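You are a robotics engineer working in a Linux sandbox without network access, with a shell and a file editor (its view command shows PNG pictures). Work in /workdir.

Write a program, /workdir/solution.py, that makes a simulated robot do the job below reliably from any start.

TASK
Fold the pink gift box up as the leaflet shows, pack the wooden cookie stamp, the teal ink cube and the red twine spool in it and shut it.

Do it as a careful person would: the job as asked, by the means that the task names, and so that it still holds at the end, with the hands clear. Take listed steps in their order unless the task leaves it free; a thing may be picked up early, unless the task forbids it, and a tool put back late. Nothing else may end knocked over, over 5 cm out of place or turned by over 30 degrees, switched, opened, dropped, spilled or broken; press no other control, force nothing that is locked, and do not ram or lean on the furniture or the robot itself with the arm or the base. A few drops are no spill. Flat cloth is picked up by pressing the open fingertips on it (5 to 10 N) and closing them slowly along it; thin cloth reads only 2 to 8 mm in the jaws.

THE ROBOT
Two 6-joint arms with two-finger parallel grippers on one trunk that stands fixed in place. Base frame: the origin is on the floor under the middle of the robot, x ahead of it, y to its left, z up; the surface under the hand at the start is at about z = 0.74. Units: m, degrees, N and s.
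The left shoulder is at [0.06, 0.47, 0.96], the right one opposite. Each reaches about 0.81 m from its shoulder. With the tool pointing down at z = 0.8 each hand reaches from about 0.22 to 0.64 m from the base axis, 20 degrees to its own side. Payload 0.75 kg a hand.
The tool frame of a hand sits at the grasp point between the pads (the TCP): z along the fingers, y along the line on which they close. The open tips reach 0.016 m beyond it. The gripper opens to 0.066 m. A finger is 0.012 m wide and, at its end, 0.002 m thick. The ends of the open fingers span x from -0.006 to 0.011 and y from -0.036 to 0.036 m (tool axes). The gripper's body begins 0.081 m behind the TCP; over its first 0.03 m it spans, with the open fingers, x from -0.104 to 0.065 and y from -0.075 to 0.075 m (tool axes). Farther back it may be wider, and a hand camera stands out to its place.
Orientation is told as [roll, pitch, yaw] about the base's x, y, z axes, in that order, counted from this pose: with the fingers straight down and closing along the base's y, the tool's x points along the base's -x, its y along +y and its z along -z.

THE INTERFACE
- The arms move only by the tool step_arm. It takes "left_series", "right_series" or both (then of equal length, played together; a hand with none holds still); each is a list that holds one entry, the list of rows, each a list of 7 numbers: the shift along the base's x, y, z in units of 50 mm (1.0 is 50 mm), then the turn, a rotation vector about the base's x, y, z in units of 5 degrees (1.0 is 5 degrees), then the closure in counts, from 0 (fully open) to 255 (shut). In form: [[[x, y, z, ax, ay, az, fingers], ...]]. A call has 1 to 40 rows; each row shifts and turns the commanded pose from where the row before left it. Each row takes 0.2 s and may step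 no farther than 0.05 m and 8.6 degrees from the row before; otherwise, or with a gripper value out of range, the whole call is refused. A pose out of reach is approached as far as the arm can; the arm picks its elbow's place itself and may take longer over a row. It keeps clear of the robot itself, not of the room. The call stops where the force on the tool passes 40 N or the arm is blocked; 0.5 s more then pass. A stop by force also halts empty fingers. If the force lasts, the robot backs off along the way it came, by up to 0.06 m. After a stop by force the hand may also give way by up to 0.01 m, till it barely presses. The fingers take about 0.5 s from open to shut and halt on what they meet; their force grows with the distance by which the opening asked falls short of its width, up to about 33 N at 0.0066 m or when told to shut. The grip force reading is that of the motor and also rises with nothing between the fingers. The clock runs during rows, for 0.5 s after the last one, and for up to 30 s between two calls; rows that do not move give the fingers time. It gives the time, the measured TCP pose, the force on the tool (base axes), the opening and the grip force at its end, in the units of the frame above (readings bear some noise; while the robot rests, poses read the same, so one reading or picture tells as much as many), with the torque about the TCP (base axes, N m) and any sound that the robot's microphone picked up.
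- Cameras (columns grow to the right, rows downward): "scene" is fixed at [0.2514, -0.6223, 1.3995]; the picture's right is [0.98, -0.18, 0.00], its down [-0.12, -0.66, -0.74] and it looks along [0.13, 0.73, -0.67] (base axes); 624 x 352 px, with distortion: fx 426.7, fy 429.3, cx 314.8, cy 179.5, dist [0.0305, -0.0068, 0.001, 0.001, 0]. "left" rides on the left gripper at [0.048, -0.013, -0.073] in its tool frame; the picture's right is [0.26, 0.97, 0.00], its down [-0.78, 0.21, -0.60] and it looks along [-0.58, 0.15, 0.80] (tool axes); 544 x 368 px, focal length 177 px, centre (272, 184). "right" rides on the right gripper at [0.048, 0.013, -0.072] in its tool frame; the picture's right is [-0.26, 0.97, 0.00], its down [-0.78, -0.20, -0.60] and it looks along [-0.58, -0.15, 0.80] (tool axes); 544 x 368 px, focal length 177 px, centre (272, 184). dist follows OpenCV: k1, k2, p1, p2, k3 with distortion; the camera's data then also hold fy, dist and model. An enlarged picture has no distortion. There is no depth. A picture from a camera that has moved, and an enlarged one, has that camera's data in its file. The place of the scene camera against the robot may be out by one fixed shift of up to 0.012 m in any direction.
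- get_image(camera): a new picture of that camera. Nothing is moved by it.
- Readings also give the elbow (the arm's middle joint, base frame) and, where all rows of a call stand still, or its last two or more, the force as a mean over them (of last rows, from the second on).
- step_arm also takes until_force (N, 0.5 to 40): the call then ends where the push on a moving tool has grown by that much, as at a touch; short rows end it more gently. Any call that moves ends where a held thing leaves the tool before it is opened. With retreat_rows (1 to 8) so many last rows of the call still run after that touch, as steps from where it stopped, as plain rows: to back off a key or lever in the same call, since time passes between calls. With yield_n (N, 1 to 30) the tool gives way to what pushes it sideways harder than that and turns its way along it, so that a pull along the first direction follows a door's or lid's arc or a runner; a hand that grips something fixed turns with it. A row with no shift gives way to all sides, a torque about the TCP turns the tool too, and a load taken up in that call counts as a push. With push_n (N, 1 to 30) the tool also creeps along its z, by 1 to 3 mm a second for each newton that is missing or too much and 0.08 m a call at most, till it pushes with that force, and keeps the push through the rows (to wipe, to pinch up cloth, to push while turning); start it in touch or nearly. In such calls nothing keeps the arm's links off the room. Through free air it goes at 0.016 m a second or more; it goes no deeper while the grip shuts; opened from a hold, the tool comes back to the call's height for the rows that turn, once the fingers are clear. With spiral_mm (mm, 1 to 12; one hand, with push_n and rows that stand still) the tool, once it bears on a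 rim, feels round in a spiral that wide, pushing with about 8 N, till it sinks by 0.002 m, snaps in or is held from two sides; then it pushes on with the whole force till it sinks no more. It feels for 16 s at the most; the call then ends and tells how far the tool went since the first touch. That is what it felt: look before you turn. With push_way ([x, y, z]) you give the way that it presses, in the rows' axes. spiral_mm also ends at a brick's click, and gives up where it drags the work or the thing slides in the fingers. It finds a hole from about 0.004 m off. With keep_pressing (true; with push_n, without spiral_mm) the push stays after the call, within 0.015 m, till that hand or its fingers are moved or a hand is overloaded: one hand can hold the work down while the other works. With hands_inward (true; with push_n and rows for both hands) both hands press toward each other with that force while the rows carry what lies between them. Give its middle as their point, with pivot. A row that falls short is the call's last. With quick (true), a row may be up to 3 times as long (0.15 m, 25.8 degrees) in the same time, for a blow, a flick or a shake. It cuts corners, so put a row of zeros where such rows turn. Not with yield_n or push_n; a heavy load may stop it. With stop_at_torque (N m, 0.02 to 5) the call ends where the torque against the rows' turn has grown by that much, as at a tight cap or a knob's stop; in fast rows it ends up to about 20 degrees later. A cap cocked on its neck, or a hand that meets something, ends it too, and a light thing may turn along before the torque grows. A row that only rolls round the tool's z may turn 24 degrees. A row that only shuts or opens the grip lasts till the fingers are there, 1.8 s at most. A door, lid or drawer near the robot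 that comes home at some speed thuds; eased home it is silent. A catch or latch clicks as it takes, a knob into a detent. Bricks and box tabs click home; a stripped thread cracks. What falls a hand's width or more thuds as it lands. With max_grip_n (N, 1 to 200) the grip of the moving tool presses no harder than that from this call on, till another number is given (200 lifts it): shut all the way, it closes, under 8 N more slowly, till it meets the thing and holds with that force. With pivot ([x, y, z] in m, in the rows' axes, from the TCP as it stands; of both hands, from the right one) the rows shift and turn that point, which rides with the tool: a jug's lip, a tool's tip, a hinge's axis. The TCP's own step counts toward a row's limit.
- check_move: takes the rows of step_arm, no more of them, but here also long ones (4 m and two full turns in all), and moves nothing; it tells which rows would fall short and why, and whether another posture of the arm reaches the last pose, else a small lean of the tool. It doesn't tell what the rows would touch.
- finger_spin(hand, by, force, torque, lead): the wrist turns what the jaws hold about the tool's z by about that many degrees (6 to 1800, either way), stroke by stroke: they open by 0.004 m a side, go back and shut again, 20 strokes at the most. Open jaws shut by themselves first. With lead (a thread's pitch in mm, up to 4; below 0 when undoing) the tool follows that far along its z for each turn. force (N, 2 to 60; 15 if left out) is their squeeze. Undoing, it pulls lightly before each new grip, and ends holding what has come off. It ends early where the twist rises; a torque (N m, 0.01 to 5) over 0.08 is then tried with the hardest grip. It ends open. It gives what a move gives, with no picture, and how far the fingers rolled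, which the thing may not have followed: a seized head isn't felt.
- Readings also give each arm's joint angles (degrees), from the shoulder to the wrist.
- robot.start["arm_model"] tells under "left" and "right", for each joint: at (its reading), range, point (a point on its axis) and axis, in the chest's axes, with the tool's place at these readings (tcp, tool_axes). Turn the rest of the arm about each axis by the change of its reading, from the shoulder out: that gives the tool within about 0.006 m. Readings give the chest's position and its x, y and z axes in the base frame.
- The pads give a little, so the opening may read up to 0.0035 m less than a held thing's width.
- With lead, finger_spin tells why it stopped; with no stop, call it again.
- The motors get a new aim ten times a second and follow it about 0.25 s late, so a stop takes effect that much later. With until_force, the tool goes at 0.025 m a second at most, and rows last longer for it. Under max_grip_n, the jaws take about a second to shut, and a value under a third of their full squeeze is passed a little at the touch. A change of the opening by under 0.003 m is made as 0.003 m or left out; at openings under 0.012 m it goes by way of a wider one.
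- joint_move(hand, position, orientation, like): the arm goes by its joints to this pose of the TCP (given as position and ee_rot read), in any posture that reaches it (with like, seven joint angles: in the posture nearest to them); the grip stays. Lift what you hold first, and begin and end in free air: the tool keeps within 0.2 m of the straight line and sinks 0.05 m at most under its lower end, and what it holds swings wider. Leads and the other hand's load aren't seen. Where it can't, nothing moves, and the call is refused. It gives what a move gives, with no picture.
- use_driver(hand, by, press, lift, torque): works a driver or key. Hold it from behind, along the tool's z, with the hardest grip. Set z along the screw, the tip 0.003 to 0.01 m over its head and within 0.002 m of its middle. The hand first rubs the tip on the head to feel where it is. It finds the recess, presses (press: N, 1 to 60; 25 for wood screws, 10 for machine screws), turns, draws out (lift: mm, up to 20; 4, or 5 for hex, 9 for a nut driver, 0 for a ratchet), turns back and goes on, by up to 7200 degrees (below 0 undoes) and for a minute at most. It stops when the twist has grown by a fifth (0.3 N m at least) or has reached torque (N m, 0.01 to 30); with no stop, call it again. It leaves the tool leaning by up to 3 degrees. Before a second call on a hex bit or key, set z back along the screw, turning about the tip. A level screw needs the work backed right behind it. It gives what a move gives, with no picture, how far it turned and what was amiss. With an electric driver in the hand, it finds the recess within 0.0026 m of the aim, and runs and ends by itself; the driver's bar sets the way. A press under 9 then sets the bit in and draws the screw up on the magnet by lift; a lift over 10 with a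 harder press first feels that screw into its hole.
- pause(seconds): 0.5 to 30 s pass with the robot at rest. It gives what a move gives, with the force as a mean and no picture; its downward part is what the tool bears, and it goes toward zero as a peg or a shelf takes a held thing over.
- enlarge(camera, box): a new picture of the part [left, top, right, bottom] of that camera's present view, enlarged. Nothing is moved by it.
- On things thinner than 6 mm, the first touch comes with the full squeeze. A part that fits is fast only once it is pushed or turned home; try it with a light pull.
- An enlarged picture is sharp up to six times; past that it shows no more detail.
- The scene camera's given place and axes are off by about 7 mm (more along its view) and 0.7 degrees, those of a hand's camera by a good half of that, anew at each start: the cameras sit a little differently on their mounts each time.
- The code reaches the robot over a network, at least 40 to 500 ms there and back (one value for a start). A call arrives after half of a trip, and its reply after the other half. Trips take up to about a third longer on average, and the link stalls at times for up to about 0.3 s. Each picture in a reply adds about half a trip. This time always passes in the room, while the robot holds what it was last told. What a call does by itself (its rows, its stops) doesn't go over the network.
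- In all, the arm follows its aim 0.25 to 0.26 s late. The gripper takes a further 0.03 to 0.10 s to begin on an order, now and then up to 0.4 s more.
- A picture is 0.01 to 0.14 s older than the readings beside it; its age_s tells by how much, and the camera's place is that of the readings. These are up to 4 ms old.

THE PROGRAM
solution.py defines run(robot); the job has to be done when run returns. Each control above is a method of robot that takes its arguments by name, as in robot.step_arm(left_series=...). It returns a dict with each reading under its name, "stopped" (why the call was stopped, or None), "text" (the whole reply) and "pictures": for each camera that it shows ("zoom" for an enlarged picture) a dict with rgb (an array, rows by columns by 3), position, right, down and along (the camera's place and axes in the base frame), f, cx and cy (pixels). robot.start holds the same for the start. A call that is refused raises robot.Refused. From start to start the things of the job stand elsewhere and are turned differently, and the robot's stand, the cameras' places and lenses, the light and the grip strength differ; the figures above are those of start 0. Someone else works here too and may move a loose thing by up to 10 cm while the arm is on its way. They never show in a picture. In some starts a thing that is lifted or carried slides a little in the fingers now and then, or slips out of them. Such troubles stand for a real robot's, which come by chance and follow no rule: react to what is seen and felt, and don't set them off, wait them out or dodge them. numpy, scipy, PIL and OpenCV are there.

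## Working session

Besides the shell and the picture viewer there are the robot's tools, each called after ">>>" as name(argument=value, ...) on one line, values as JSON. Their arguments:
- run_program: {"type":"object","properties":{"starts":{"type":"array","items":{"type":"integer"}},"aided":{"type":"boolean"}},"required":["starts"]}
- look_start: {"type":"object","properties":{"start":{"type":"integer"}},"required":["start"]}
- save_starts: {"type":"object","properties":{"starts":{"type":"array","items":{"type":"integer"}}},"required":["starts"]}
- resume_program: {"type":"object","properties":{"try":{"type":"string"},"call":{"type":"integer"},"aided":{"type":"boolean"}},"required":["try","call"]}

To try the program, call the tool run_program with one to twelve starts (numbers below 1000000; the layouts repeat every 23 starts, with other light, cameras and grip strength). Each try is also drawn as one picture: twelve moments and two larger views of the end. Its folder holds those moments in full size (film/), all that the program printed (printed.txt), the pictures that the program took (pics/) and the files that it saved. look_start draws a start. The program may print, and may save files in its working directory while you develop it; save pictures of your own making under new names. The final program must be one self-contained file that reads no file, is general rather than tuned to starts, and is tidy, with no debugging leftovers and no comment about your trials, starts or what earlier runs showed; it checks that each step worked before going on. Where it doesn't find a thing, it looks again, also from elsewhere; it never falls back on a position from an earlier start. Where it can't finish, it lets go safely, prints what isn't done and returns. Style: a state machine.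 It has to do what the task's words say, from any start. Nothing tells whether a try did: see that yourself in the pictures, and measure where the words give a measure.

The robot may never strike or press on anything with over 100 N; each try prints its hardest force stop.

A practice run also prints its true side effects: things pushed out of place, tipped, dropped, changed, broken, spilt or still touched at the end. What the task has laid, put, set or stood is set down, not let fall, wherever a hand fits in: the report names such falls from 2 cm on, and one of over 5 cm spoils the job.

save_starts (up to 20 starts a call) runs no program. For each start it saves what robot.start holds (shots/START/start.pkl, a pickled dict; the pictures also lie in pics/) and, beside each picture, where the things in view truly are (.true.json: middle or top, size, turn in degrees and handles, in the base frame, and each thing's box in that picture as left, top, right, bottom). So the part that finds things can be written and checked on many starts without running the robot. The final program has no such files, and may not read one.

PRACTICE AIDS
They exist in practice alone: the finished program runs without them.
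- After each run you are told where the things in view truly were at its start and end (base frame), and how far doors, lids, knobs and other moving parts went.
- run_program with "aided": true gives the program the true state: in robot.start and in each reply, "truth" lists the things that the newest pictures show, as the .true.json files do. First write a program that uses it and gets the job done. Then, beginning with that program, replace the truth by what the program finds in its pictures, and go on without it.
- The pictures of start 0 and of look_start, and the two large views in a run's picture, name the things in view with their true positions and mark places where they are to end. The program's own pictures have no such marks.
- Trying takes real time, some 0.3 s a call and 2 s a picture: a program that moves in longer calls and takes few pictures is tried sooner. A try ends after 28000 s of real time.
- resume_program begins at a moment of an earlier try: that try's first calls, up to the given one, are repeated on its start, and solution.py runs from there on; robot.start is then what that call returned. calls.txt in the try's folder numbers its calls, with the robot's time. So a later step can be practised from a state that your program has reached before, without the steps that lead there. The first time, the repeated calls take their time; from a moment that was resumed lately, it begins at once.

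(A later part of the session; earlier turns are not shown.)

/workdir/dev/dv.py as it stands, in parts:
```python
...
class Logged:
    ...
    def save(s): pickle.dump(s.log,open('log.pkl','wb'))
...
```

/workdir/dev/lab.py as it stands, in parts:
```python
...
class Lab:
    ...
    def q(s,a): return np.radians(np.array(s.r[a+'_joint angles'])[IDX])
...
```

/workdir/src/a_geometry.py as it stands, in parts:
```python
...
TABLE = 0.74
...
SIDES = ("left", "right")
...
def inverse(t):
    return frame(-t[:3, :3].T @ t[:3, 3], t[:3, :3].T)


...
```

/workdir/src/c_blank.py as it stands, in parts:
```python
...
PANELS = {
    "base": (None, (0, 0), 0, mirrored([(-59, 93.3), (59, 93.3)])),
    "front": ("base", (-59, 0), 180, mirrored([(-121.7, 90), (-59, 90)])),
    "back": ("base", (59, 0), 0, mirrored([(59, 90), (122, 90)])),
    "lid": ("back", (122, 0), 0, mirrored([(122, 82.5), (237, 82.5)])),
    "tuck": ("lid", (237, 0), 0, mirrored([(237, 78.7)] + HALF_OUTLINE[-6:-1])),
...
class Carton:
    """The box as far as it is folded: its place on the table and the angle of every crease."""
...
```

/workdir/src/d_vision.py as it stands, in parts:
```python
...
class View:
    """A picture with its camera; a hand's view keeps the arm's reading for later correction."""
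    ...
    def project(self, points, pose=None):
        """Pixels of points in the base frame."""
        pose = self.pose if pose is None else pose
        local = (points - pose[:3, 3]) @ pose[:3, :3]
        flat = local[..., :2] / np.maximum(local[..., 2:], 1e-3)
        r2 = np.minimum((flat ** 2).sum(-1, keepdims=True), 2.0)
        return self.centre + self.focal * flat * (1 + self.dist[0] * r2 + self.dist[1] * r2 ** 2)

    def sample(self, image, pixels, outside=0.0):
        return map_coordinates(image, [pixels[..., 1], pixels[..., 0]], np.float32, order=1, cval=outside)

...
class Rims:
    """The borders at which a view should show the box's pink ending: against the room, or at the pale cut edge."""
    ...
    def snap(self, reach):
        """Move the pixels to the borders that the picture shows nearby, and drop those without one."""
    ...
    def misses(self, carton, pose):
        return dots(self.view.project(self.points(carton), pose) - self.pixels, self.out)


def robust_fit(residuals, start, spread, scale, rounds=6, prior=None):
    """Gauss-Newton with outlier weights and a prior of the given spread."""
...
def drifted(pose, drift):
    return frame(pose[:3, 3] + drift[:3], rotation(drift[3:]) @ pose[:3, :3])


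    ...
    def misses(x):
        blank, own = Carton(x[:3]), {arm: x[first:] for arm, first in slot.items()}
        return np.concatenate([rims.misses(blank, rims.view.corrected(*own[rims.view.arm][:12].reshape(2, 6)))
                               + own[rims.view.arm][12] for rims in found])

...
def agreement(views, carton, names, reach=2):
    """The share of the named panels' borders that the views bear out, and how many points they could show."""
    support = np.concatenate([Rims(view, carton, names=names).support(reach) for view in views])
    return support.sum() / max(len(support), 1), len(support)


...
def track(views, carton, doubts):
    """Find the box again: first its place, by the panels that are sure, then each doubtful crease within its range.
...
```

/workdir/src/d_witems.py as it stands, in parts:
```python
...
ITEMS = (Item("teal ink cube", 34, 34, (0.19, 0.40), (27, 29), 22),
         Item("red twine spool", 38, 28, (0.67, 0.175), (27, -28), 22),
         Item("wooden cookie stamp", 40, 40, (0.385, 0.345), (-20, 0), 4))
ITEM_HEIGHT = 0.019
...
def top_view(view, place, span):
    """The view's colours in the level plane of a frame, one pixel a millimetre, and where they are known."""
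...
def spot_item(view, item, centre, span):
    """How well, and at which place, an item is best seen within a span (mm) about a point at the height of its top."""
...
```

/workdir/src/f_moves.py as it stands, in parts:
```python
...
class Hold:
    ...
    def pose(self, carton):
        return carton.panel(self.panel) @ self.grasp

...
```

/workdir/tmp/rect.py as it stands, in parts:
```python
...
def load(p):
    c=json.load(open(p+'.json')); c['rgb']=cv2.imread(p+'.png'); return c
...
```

View /workdir/tmp/a.png

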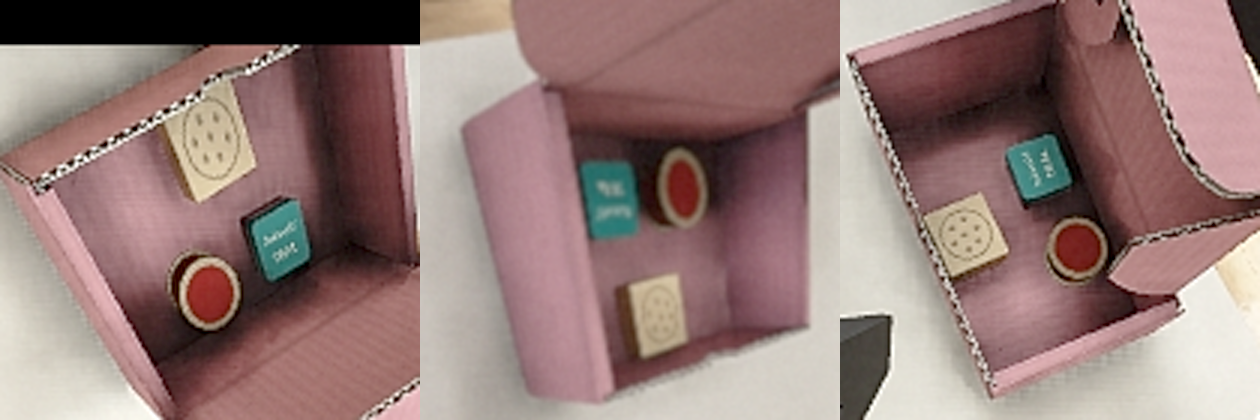

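```bash
cd /workdir && sed -n 3,60p src/d_vision.py; sed -n 24,104p src/d_witems.py; cat runs/098_start124/pics/681_left.json | head -c 600
```

```text
class View:
    """A picture with its camera; a hand's view keeps the arm's reading for later correction."""

    def __init__(self, picture, arm=None):
        self.rgb = picture["rgb"].astype(np.float32)
        self.focal = np.array([picture["f"], picture.get("fy", picture["f"])])
        self.centre = np.array([picture["cx"], picture["cy"]]) - 0.5
        self.dist = picture.get("dist", np.zeros(5))
        axes = np.column_stack([picture["right"], picture["down"], picture["along"]])
        self.pose = frame(picture["position"], Rotation.from_matrix(axes).as_matrix())
        self.arm = arm
        if arm:
            self.q = arm.q.copy()
            self.seat = inverse(arm.chain.forward(self.q)) @ self.pose
            self.pose = self.corrected(arm.offset, arm.mount)
        self.white = self.table_colour()
        self.colour = cv2.GaussianBlur(self.rgb, (0, 0), 0.6) / self.white
        red, green, blue = self.colour.transpose(2, 0, 1)
        pink = (red + 0.8 * blue - 1.8 * green - 0.045 * np.maximum(1 - red, 0)) / (red + green + blue + 0.1) / 0.115
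        glare = (self.rgb[..., 0] > 249) & (self.rgb[..., 1] < 243)
        self.pink = np.clip(np.where(glare, np.maximum(pink, (blue - 1.02 * green) / 0.075), pink), -0.15, 1)
        dark = cv2.morphologyEx((self.colour.max(-1) < 0.36).astype(np.uint8), cv2.MORPH_OPEN, np.ones((5, 5)))
        self.blind = cv2.dilate(cv2.morphologyEx(dark, cv2.MORPH_CLOSE, np.ones((11, 11))), np.ones((7, 7)))
        self.evidence = np.where(self.blind, 0, self.pink - 0.45)

    def table_colour(self):
        """The colour of the least red among the large pale areas, whatever the picture's cast."""
        pixels = self.rgb[::4, ::4].reshape(-1, 3) + 1
        red, green, blue = pixels.T
        warmth = red / green
        pale = (green > 90) & (red < 252) & (0.85 < warmth) & (warmth < 1.45) & (blue * np.sqrt(warmth) > 0.8 * green)
        if pale.sum() < 200:
            return np.array([195, 184, 166], np.float32)
        least = np.sort(warmth[pale])[min(400, pale.sum() // 2)]
        return np.median(pixels[pale & (warmth < 1.16 * least)], 0)

    def corrected(self, offset, mount):
        seat = frame(self.seat[:3, 3] + mount[:3], rotation(mount[3:]) @ self.seat[:3, :3])
        return self.arm.chain.forward(self.q + offset) @ seat

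    def riding(self, tip):
        """The camera's frame when its hand's fingertips are elsewhere."""
        return tip @ inverse(self.arm.chain.forward(self.q + self.arm.offset)) @ self.pose

    def project(self, points, pose=None):
        """Pixels of points in the base frame."""
        pose = self.pose if pose is None else pose
        local = (points - pose[:3, 3]) @ pose[:3, :3]
        flat = local[..., :2] / np.maximum(local[..., 2:], 1e-3)
        r2 = np.minimum((flat ** 2).sum(-1, keepdims=True), 2.0)
        return self.centre + self.focal * flat * (1 + self.dist[0] * r2 + self.dist[1] * r2 ** 2)

    def sample(self, image, pixels, outside=0.0):
        return map_coordinates(image, [pixels[..., 1], pixels[..., 0]], np.float32, order=1, cval=outside)

    def shows(self, pixels):
        return self.sample(self.blind, pixels, 1) < 0.5

def top_view(view, place, span):
    """The view's colours in the level plane of a frame, one pixel a millimetre, and where they are known."""
    steps = np.arange(-span, span + 1) * MM
    points = apply(place, np.stack([*np.meshgrid(steps, steps), 0 * np.add.outer(steps, steps)], -1))
    pixels = view.project(points).astype(np.float32)
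    ahead = dots(points - view.pose[:3, 3], view.pose[:3, 2]) > 0.02
    known = cv2.remap(1 - view.blind, pixels, None, cv2.INTER_NEAREST) * ahead
    return cv2.remap(view.colour, pixels, None, cv2.INTER_LINEAR) + 0.02, known.astype(np.float32)


def shifted(image, right, down):
    return np.roll(image, (-int(round(down)), -int(round(right))), (0, 1))


def stencil(size, skirt):
    """Weights for a coloured top: its sides, whose foot is seen shifted by the skirt, count neither way;
    a border counts against."""
    half, reach = size // 2, size // 2 + 5 + int(np.abs(skirt).max())
    weights = np.zeros((2 * reach + 1,) * 2, np.float32)
    for grown, weight, steps in ((half + 4, -1.5, 12), (half, 0, 12), (half, 1, 1)):
        for middle in np.round(np.linspace((0, 0), skirt, steps)).astype(int) + reach:
            cv2.rectangle(weights, (middle - grown).tolist(), (middle + grown).tolist(), weight, -1)
    return weights


def likeness(item, colour, known, skirt):
    """For each pixel of a top view, how well the item's top fits there with its sides along the rows and columns."""
    shares, half = colour[..., :2] / colour.sum(-1, keepdims=True), item.size // 2
    if "wooden" not in item.name:
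        away = np.linalg.norm(shares - item.hue, axis=-1) / np.linalg.norm(np.subtract(item.hue, 1 / 3))
        tint = np.clip(2 - 2.5 * away, 0, 1) * np.clip(colour.max(-1) / (0.66 * max(item.hue)), 0, 1) ** 2
        return cv2.filter2D(tint.astype(np.float32), -1, stencil(item.size, skirt)) / (0.8 * item.size ** 2)
    wood = cv2.blur((np.linalg.norm(shares - item.hue, axis=-1) < 0.042) * known, (item.size - 6,) * 2)
    shade = np.log(colour) * known[..., None]
    trusted = cv2.erode(known, np.ones((7, 7)))
    sides = 1.0
    for right, down in ((1, 0), (0, 1)):
        step = (shifted(shade, 2 * right, 2 * down) - shifted(shade, -2 * right, -2 * down)) * trusted[..., None]
        step = cv2.blur(step, (1 + (item.size - 6) * down, 1 + (item.size - 6) * right))
        step = 1.3 - 0.195 / (np.linalg.norm(step, axis=-1) + 0.15)
        sides = sides * shifted(step, half * right, half * down) * shifted(step, -half * right, -half * down)
    light, sectors = shade.mean(-1), []
    for angle in np.radians(np.arange(0, 360, 22.5)):
        inside, ring, outside = (shifted(light, r * np.cos(angle), r * np.sin(angle)) for r in (12.5, 15.5, 18.5))
        sectors.append(np.clip((np.minimum(inside, outside) - ring) / 0.04, -0.5, 1))
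    return wood ** 2 * (0.6 * np.sqrt(sides) + 0.6 * np.maximum(np.mean(sectors, 0), 0))


def spot_item(view, item, centre, span):
    """How well, and at which place, an item is best seen within a span (mm) about a point at the height of its top."""
    def best(centre, span, yaws):
        options = []
        for yaw in yaws:
            place = frame(centre, turn(Z, yaw))
            eye = apply(inverse(place), view.pose[:3, 3])
            skirt = np.clip(eye[:2] * ITEM_HEIGHT / (eye[2] + ITEM_HEIGHT) / MM, -30, 30) * (item.size == item.width)
            border = item.size // 2 + 6 + int(np.abs(skirt).max())
            fit = likeness(item, *top_view(view, place, span + border), skirt)[border:-border, border:-border]
            row, column = np.unravel_index(cv2.GaussianBlur(fit, (0, 0), 1).argmax(), fit.shape)
            options.append((fit[row, column], place @ frame([(column - span) * MM, (row - span) * MM, 0])))
        return max(options, key=lambda option: option[0])

    place = best(centre, span, range(0, 90, 15))[1]
    return best(place[:3, 3], min(span, 12), range(0, 90, 3))


def foreign(view, item, carton, middle, span):
    """A top view with 0.5 for colours that an item may have, -0.5 for others, and 0 where it would be hidden."""
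    colour, known = top_view(view, frame(middle), span)
    red, green, blue = (colour / colour.sum(-1, keepdims=True)).transpose(2, 0, 1)
    pink = (red + 0.8 * blue - 1.8 * green > 0.05) & (red < 0.57)
    pale = (green - red < 0.06) & (colour.max(-1) > 0.45) & ((red - blue < 0.07) | ("teal" in item.name))
    steps = np.arange(-span, span + 1, 2) * MM
    points = middle + np.array(list(product(steps, steps, [0])))[:, [1, 0, 2]]
    hidden = (first_hits(carton, view.pose[:3, 3], points) < -0.004).reshape(len(steps), -1)
    hidden = cv2.resize(hidden.astype(np.float32), known.shape)
    return known * np.where(pink | pale, (hidden - 1) / 2, 0.5).astype(np.float32)


def outline(view, item, middle, yaw, edgewise):
    """Weights for a top view: the silhouette of an item counts for it, a border against."""
{"position": [0.3321, 0.2525, 1.0301], "right": [-0.3061, 0.9406, -0.1473], "down": [0.7828, 0.3367, 0.5234], "along": [0.5418, 0.0449, -0.8393], "f": 176.6, "cx": 272.0, "cy": 184.0, "age_s": 0.04}
```

```bash
cd /workdir && sed -n 147,176p src/d_vision.py; cat > dev/inbox.py <<'E'
"""inbox.py RUN[.START] [n]: items' places in the box frame (mm), from the saved pictures of self-contained runs"""
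import sys,json; sys.path.insert(0,'/workdir/dev')
from dv import *
from PIL import Image
def view_of(f):
    p=json.load(open(f[:-4]+'.json')); p['rgb']=np.array(Image.open(f).convert('RGB')); return View(p)
A={n:90 for n in PANELS if n.endswith(('outer','ear')) or n in('front','back')}|{s+' top':82 for s in SIDES}|{s+' inner':98 for s in SIDES}
def fit(v):
    sh,c=track([v],Carton((.37,.22,np.radians(-188)),A),{})
    for reach in (5,4,3,2):
        r=Rims(v,c,v.pose,c.shown).snap(reach)
        x=robust_fit(lambda x:r.misses(c,drifted(v.pose,x)),np.zeros(6),np.r_[[.01]*3,[.05]*3],1.,4); v.pose=drifted(v.pose,x)
    return agreement([v],c,c.shown)[0],c
if __name__=='__main__':
  for arg in sys.argv[1:]:
    a,*b=arg.split('.')
    for d in sorted(glob.glob('/workdir/runs/%03d_start%s'%(int(a),b[0] if b else '*'))):
        fs=sorted(glob.glob(d+'/pics/*_left.png'))[-(14 if b else 7):-1]; out=[]
        for f in fs:
            v=view_of(f)
            if v.pose[2,3]<1.0 or v.pose[2,2]>-.75: continue
            sh,c=fit(v)
            if sh<.7: continue
            row=f[-12:-9]+' %.2f'%sh
            for it in ITEMS:
                sc,P=spot_item(v,it,np.array([*c.place[:2],TABLE+ITEM_HEIGHT+.003]),90); q=inverse(c.base)@P
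                row+=' %s(%.0f %.0f %.0f)'%(it.name.split()[-1][:2],*q[:2,3]*1e3,(np.degrees(np.arctan2(q[1,0],q[0,0]))+45)%90-45) if sc>.5 else ' -'
            out.append(row)
            if not b: break
        print(d[-3:],'\n    '.join(out),flush=True)
E
python3 dev/inbox.py 98.124 98 97
```

```text
def robust_fit(residuals, start, spread, scale, rounds=6, prior=None):
    """Gauss-Newton with outlier weights and a prior of the given spread."""
    x = np.array(start, float)
    prior = x.copy() if prior is None else prior
    for _ in range(rounds):
        miss = residuals(x)
        jac = np.column_stack([(residuals(x + 1e-5 * e) - miss) / 1e-5 for e in np.eye(len(x))])
        weight = 1 / (1 + (miss / scale) ** 2) / scale ** 2
        normal = jac.T @ (jac * weight[:, None]) + np.diag(1 / spread ** 2)
        x -= np.linalg.solve(normal, jac.T @ (weight * miss) + (x - prior) / spread ** 2)
    return x


def drifted(pose, drift):
    return frame(pose[:3, 3] + drift[:3], rotation(drift[3:]) @ pose[:3, :3])


def lock_on(view, carton):
    """The borders of the flat blank in one view, found by letting its camera drift toward them."""
    drift = np.zeros(6)
    carton = sweep([view], sweep([view], carton, PANELS, 0.06, 12, 0.012), PANELS, 0.015, 4.5, 0.005)
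    for reach in (14, 7, 3):
        rims = Rims(view, carton, drifted(view.pose, drift)).snap(reach)
        if len(rims.pixels) < 25:
            return None
        drift = robust_fit(lambda x: rims.misses(carton, drifted(view.pose, x)), drift,
                           np.r_[[0.004] * 3, [0.03] * 3], max(0.5, reach / 4), 4, np.zeros(6))
    return rims if np.median(np.abs(rims.misses(carton, drifted(view.pose, drift)))) < 0.5 else None


124 567 0.98 - - -
    588 0.82 cu(28 37 2) - -
    613 0.97 cu(27 30 -1) - -
    635 0.83 cu(28 37 -1) sp(32 -19 -16) -
    662 0.96 cu(28 29 -1) sp(33 -27 5) -
    681 0.97 cu(30 30 -0) sp(34 -27 -21) st(-30 6 -3)
    684 0.98 cu(26 32 -2) sp(31 -24 13) st(-32 7 25)
    699 0.90 - - -
113 719 0.99 cu(27 27 -0) sp(28 -30 -27) st(-18 -3 6)
114 780 0.99 cu(30 26 1) sp(28 -28 -23) st(-19 -2 1)
115 706 0.98 cu(25 27 -3) sp(26 -29 -9) st(-23 -1 6)
116 687 0.98 cu(25 28 -0) sp(28 -28 -42) st(-24 1 6)
117 701 0.99 cu(27 30 -1) sp(28 -28 -19) st(-22 3 -1)
118 735 0.98 cu(25 29 1) sp(25 -29 -29) st(-20 -1 -2)
119 733 0.98 cu(25 30 -1) sp(31 -28 -34) st(-22 2 -1)
120 706 0.96 cu(26 30 -0) sp(27 -26 -21) st(-21 1 3)
121 745 0.94 cu(28 31 -1) sp(32 -27 -22) st(-18 0 -1)
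122 688 0.99 cu(24 27 -3) sp(24 -29 -18) st(-23 -2 -0)
123 674 0.97 cu(25 30 2) sp(31 -28 -1) -
124 681 0.97 cu(30 30 -0) sp(34 -27 -21) st(-30 6 -3)
101 696 0.98 cu(30 33 1) sp(28 -26 -26) st(-19 4 -2)
102 699 0.99 cu(28 28 0) sp(24 -24 -27) st(-20 0 0)
103 742 0.98 cu(26 29 4) sp(25 -27 -26) st(-23 1 -5)
104 720 0.99 cu(24 28 2) sp(21 -24 -19) st(-21 1 -1)
105 701 0.98 cu(26 31 1) sp(24 -27 -26) st(-20 2 -2)
106 714 0.99 cu(23 27 1) sp(27 -30 -14) st(-25 1 4)
107 704 1.00 cu(31 29 -1) sp(30 -27 -13) st(-22 -0 -1)
108 707 0.99 cu(23 28 6) sp(25 -27 0) st(-25 -0 3)
109 669 0.98 cu(28 31 -2) sp(27 -28 -29) st(-21 1 -29)
110 712 0.98 cu(26 29 0) sp(31 -29 -21) st(-21 -2 -9)
111 667 0.99 cu(22 30 -0) sp(28 -29 -21) st(-21 0 3)
112 724 0.97 cu(24 28 -2) sp(27 -27 40) st(-23 1 -5)
```

```bash
cd /workdir && cat > tmp/s123.py <<'E'
import sys; sys.path.insert(0,'/workdir/dev')
from inbox import *
d='/workdir/runs/098_start123/pics/'; it=ITEMS[2]; ims=[]
for f in sorted(glob.glob(d+'*_right.png')):
    v=view_of(f); c=np.array([.293,-.263,.761]); px=v.project(c[None])[0]
    if not(30<px[0]<514 and 20<px[1]<340) or np.linalg.norm(v.pose[:3,3]-c)>.42: continue
    sc,P=spot_item(v,it,c,45); col,kn=top_view(v,P,45)
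    m=col[35:55,35:55].reshape(-1,3).mean(0)
    print(f[-13:-10],'d%.2f'%np.linalg.norm(v.pose[:3,3]-c),'%.2f'%sc,(m/m.sum()).round(3)[:2],m.round(2),v.white.round(),v.sample(v.rgb[...,0],v.project(P[None,:3,3])).round())
    x,y=v.project(P[None,:3,3])[0].astype(int); im=cv2.copyMakeBorder(v.rgb.astype(np.uint8),60,60,60,60,0)[y:y+120,x:x+120]
    ims.append(np.vstack([cv2.resize(im,(180,180)),cv2.resize(np.clip(col*200*(.5+.5*kn[...,None]),0,255).astype(np.uint8),(180,180))]))
Image.fromarray(np.hstack(ims[:4]+ims[-4:])).save('/workdir/tmp/a.png')
E
python3 tmp/s123.py | awk 'NR<9||NR%4==0'
```

```text
020 d0.24 0.33 [0.39 0.35] [0.96 0.86 0.66] [239. 228. 219.] [223.]
024 d0.28 0.38 [0.38 0.34] [0.98 0.89 0.71] [232. 220. 207.] [250.]
028 d0.18 0.23 [0.39 0.34] [0.77 0.68 0.52] [225. 213. 199.] [177.]
041 d0.27 0.01 [0.38 0.34] [0.74 0.67 0.55] [127. 123. 122.] [36.]
077 d0.35 0.34 [0.38 0.34] [0.99 0.9  0.73] [235. 222. 210.] [224.]
082 d0.39 0.45 [0.35 0.35] [1.12 1.14 0.98] [229. 219. 208.] [246.]
097 d0.32 0.26 [0.38 0.34] [1.04 0.95 0.77] [224. 212. 201.] [231.]
107 d0.37 0.22 [0.37 0.34] [1.   0.92 0.76] [242. 236. 228.] [234.]
583 d0.35 0.33 [0.37 0.34] [1.05 0.97 0.8 ] [222. 205. 189.] [230.]
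682 d0.26 1.04 [0.35 0.35] [1.1  1.08 0.93] [233. 224. 214.] [242.]
701 d0.23 0.25 [0.34 0.35] [1.11 1.12 1.  ] [229. 214. 197.] [243.]
730 d0.37 0.19 [0.37 0.34] [1.   0.93 0.76] [242. 235. 227.] [240.]
761 d0.16 0.21 [0.37 0.34] [1.   0.92 0.78] [222. 204. 184.] [220.]
779 d0.28 0.22 [0.38 0.34] [0.99 0.9  0.72] [235. 220. 206.] [243.]
805 d0.29 0.28 [0.38 0.34] [0.94 0.85 0.68] [235. 221. 208.] [231.]
832 d0.28 0.21 [0.38 0.34] [0.93 0.84 0.67] [235. 221. 209.] [229.]
859 d0.28 0.19 [0.38 0.34] [0.95 0.87 0.7 ] [234. 219. 205.] [231.]
885 d0.28 0.19 [0.37 0.35] [1.   0.94 0.75] [237. 216. 203.] [246.]
912 d0.35 0.18 [0.37 0.34] [1.06 0.98 0.83] [231. 218. 206.] [247.]
```

View /workdir/tmp/a.png

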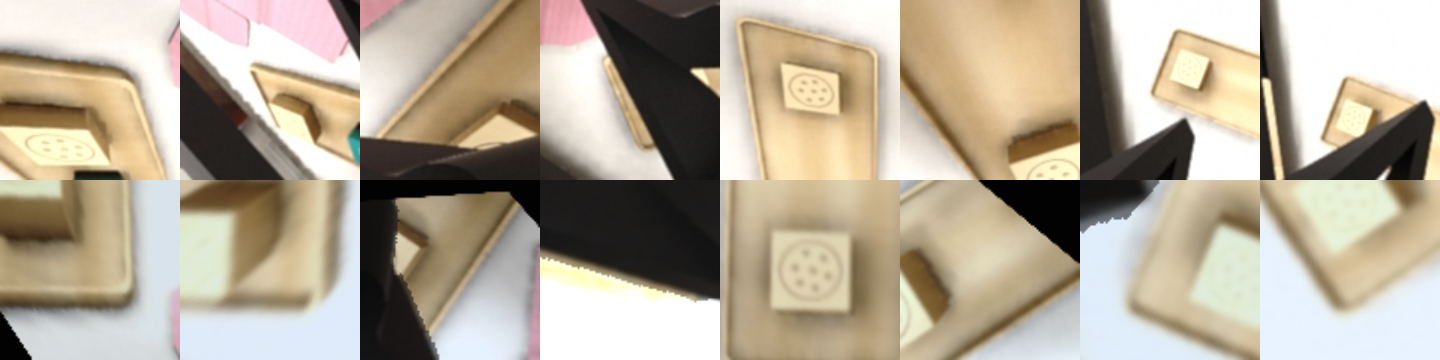

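```bash
cd /workdir && ls && wc -l src/*.py && cat src/d_witems.py
```

```text
__pycache__
ckpt
dev
keep
pics
runs
shots
solution.py
src
start0
tmp
   100 src/a_geometry.py
   167 src/b_arm.py
   139 src/c_blank.py
   301 src/d_vision.py
   165 src/d_witems.py
   296 src/e_motion.py
   681 src/f_moves.py
   571 src/g_job.py
  2420 total
# Seeing the items

class Item(NamedTuple):
    """A thing to pack: its width and that of its top's colour (mm), that hue, and its spot and the hand's lean in the box."""
    name: str
    width: int
    size: int
    hue: tuple
    spot: tuple
    lean: float


ITEMS = (Item("teal ink cube", 34, 34, (0.19, 0.40), (27, 29), 22),
         Item("red twine spool", 38, 28, (0.67, 0.175), (27, -28), 22),
         Item("wooden cookie stamp", 40, 40, (0.385, 0.345), (-20, 0), 4))
ITEM_HEIGHT = 0.019


def bulk(item, place):
    """For an item with its top at a place, the width at which it is gripped and its height; it may stand on its edge."""
    return (ITEM_HEIGHT, item.width * MM) if place[2, 3] > TABLE + 0.029 else (item.width * MM, ITEM_HEIGHT)


def top_view(view, place, span):
    """The view's colours in the level plane of a frame, one pixel a millimetre, and where they are known."""
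    steps = np.arange(-span, span + 1) * MM
    points = apply(place, np.stack([*np.meshgrid(steps, steps), 0 * np.add.outer(steps, steps)], -1))
    pixels = view.project(points).astype(np.float32)
    ahead = dots(points - view.pose[:3, 3], view.pose[:3, 2]) > 0.02
    known = cv2.remap(1 - view.blind, pixels, None, cv2.INTER_NEAREST) * ahead
    return cv2.remap(view.colour, pixels, None, cv2.INTER_LINEAR) + 0.02, known.astype(np.float32)


def shifted(image, right, down):
    return np.roll(image, (-int(round(down)), -int(round(right))), (0, 1))


def stencil(size, skirt):
    """Weights for a coloured top: its sides, whose foot is seen shifted by the skirt, count neither way;
    a border counts against."""
    half, reach = size // 2, size // 2 + 5 + int(np.abs(skirt).max())
    weights = np.zeros((2 * reach + 1,) * 2, np.float32)
    for grown, weight, steps in ((half + 4, -1.5, 12), (half, 0, 12), (half, 1, 1)):
        for middle in np.round(np.linspace((0, 0), skirt, steps)).astype(int) + reach:
            cv2.rectangle(weights, (middle - grown).tolist(), (middle + grown).tolist(), weight, -1)
    return weights


def likeness(item, colour, known, skirt):
    """For each pixel of a top view, how well the item's top fits there with its sides along the rows and columns."""
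    shares, half = colour[..., :2] / colour.sum(-1, keepdims=True), item.size // 2
    if "wooden" not in item.name:
        away = np.linalg.norm(shares - item.hue, axis=-1) / np.linalg.norm(np.subtract(item.hue, 1 / 3))
        tint = np.clip(2 - 2.5 * away, 0, 1) * np.clip(colour.max(-1) / (0.66 * max(item.hue)), 0, 1) ** 2
        return cv2.filter2D(tint.astype(np.float32), -1, stencil(item.size, skirt)) / (0.8 * item.size ** 2)
    wood = cv2.blur((np.linalg.norm(shares - item.hue, axis=-1) < 0.042) * known, (item.size - 6,) * 2)
    shade = np.log(colour) * known[..., None]
    trusted = cv2.erode(known, np.ones((7, 7)))
    sides = 1.0
    for right, down in ((1, 0), (0, 1)):
        step = (shifted(shade, 2 * right, 2 * down) - shifted(shade, -2 * right, -2 * down)) * trusted[..., None]
        step = cv2.blur(step, (1 + (item.size - 6) * down, 1 + (item.size - 6) * right))
        step = 1.3 - 0.195 / (np.linalg.norm(step, axis=-1) + 0.15)
        sides = sides * shifted(step, half * right, half * down) * shifted(step, -half * right, -half * down)
    light, sectors = shade.mean(-1), []
    for angle in np.radians(np.arange(0, 360, 22.5)):
        inside, ring, outside = (shifted(light, r * np.cos(angle), r * np.sin(angle)) for r in (12.5, 15.5, 18.5))
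        sectors.append(np.clip((np.minimum(inside, outside) - ring) / 0.04, -0.5, 1))
    return wood ** 2 * (0.6 * np.sqrt(sides) + 0.6 * np.maximum(np.mean(sectors, 0), 0))


def spot_item(view, item, centre, span):
    """How well, and at which place, an item is best seen within a span (mm) about a point at the height of its top."""
    def best(centre, span, yaws):
        options = []
        for yaw in yaws:
            place = frame(centre, turn(Z, yaw))
            eye = apply(inverse(place), view.pose[:3, 3])
            skirt = np.clip(eye[:2] * ITEM_HEIGHT / (eye[2] + ITEM_HEIGHT) / MM, -30, 30) * (item.size == item.width)
            border = item.size // 2 + 6 + int(np.abs(skirt).max())
            fit = likeness(item, *top_view(view, place, span + border), skirt)[border:-border, border:-border]
            row, column = np.unravel_index(cv2.GaussianBlur(fit, (0, 0), 1).argmax(), fit.shape)
            options.append((fit[row, column], place @ frame([(column - span) * MM, (row - span) * MM, 0])))
        return max(options, key=lambda option: option[0])

    place = best(centre, span, range(0, 90, 15))[1]
    return best(place[:3, 3], min(span, 12), range(0, 90, 3))


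def foreign(view, item, carton, middle, span):
    """A top view with 0.5 for colours that an item may have, -0.5 for others, and 0 where it would be hidden."""
    colour, known = top_view(view, frame(middle), span)
    red, green, blue = (colour / colour.sum(-1, keepdims=True)).transpose(2, 0, 1)
    pink = (red + 0.8 * blue - 1.8 * green > 0.05) & (red < 0.57)
    pale = (green - red < 0.06) & (colour.max(-1) > 0.45) & ((red - blue < 0.07) | ("teal" in item.name))
    steps = np.arange(-span, span + 1, 2) * MM
    points = middle + np.array(list(product(steps, steps, [0])))[:, [1, 0, 2]]
    hidden = (first_hits(carton, view.pose[:3, 3], points) < -0.004).reshape(len(steps), -1)
    hidden = cv2.resize(hidden.astype(np.float32), known.shape)
    return known * np.where(pink | pale, (hidden - 1) / 2, 0.5).astype(np.float32)


def outline(view, item, middle, yaw, edgewise):
    """Weights for a top view: the silhouette of an item counts for it, a border against."""
    square = item.width == item.size
    radius = (item.width - 3) * MM / np.sqrt(2 if square else 4)
    corners = np.array([turn(Z, angle) @ [radius, 0, s * (ITEM_HEIGHT / 2 - MM)]
                        for angle in range(45, 405, 90 if square else 20) for s in (1, -1)])
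    lift = TABLE + 0.001 + (item.width * MM if edgewise else ITEM_HEIGHT) / 2 - middle[2]
    corners, eye = corners @ (turn(Z, yaw) @ turn(X, 90 * edgewise)).T + lift * Z, view.pose[:3, 3] - middle
    flat = (eye + (corners - eye) * eye[2] / (eye[2] - corners[:, 2:]))[:, :2] / MM + 60
    inside = cv2.fillConvexPoly(np.zeros((121, 121), np.float32), cv2.convexHull(np.round(flat).astype(np.int32)), 1)
    border = cv2.dilate(inside, np.ones((11, 11))) - inside
    return inside / inside.sum() - border / max(border.sum(), 1)


def spot_block(views, item, carton, centre, span, taken):
    """How well, and at which place, the last of some views shows an item that may have fallen on any face.
    The others help to tell which face; places that are taken do not count."""
    def best(middle, shapes):
        signs, options = [foreign(view, item, carton, middle, 76) for view in views], []
        for yaw, edgewise in shapes:
            fits = np.array([cv2.filter2D(sign, -1, outline(view, item, middle, yaw, edgewise))[60:-60, 60:-60]
                             for view, sign in zip(views, signs)])
            joint = np.maximum(fits, 0.3).sum(0)
            row, column = np.unravel_index(joint.argmax(), joint.shape)
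            options.append((joint.max(), fits[-1, row, column], middle + [(column - 16) * MM, (row - 16) * MM, 0], yaw, edgewise))
        return max(options, key=lambda option: option[0])[1:]

    centre = np.array([*centre[:2], TABLE + 0.012])
    sign = foreign(views[-1], item, carton, centre, span + 36)
    blobs = (cv2.blur(sign, (21, 21)) - cv2.blur(sign, (71, 71)))[36:-36, 36:-36]
    steps = np.arange(-span, span + 1) * MM
    points, found = centre + np.stack([*np.meshgrid(steps, steps), 0 * blobs], -1), []
    for _ in range(4):
        for point in (*taken, *(option[1] for option in found)):
            blobs[np.linalg.norm((points - point)[..., :2], axis=-1) < 0.028] = -1
        middle = points[np.unravel_index(blobs.argmax(), blobs.shape)]
        found.append(best(middle, [*product(range(0, 90, 15), [False]), *product(range(0, 180, 15), [True])]))
    free = [option for option in found if all(np.linalg.norm((option[1] - point)[:2]) > 0.02 for point in taken)]
    _, middle, yaw, edgewise = max(free or found, key=lambda option: option[0])
    score, middle, yaw, edgewise = best(middle, product(range(yaw - 12, yaw + 13, 3), [edgewise]))
    top = TABLE + 0.002 + (item.width * MM if edgewise else ITEM_HEIGHT)
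    return score * bool(free), frame([*middle[:2], top], turn(Z, yaw))


def table_edge(views):
    """How far ahead of the robot the table top begins, or comes out from under the stand."""
    middle, span, bare, seen = 0.25, 300, 0, 200
    for view in views:
        colour, known = top_view(view, lying(middle, 0.15, 0), span)
        red, green, blue = (colour / colour.sum(-1, keepdims=True)).transpose(2, 0, 1)
        known = known * (red + 0.8 * blue - 1.8 * green < 0.04)
        bare = bare + (known * (np.abs(red - blue) < 0.04) * (colour.min(-1) > 0.6)).sum(0)
        seen = seen + known.sum(0)
    share, steps = bare / seen, np.arange(-90, 70)
    rises = [share[k:k + 16].mean() - share[k - 16:k].mean() for k in span + steps]
    return middle + steps[np.argmax(rises)] * MM


def bare_table(view, spot):
    """Whether the view shows nothing but the table top around a spot."""
    colour, known = top_view(view, lying(*spot, 0), 42)
    tint = np.abs(colour[..., 0] - colour[..., 2]) / colour.sum(-1)
    return ((tint < 0.085) * known).mean() > 0.97
```

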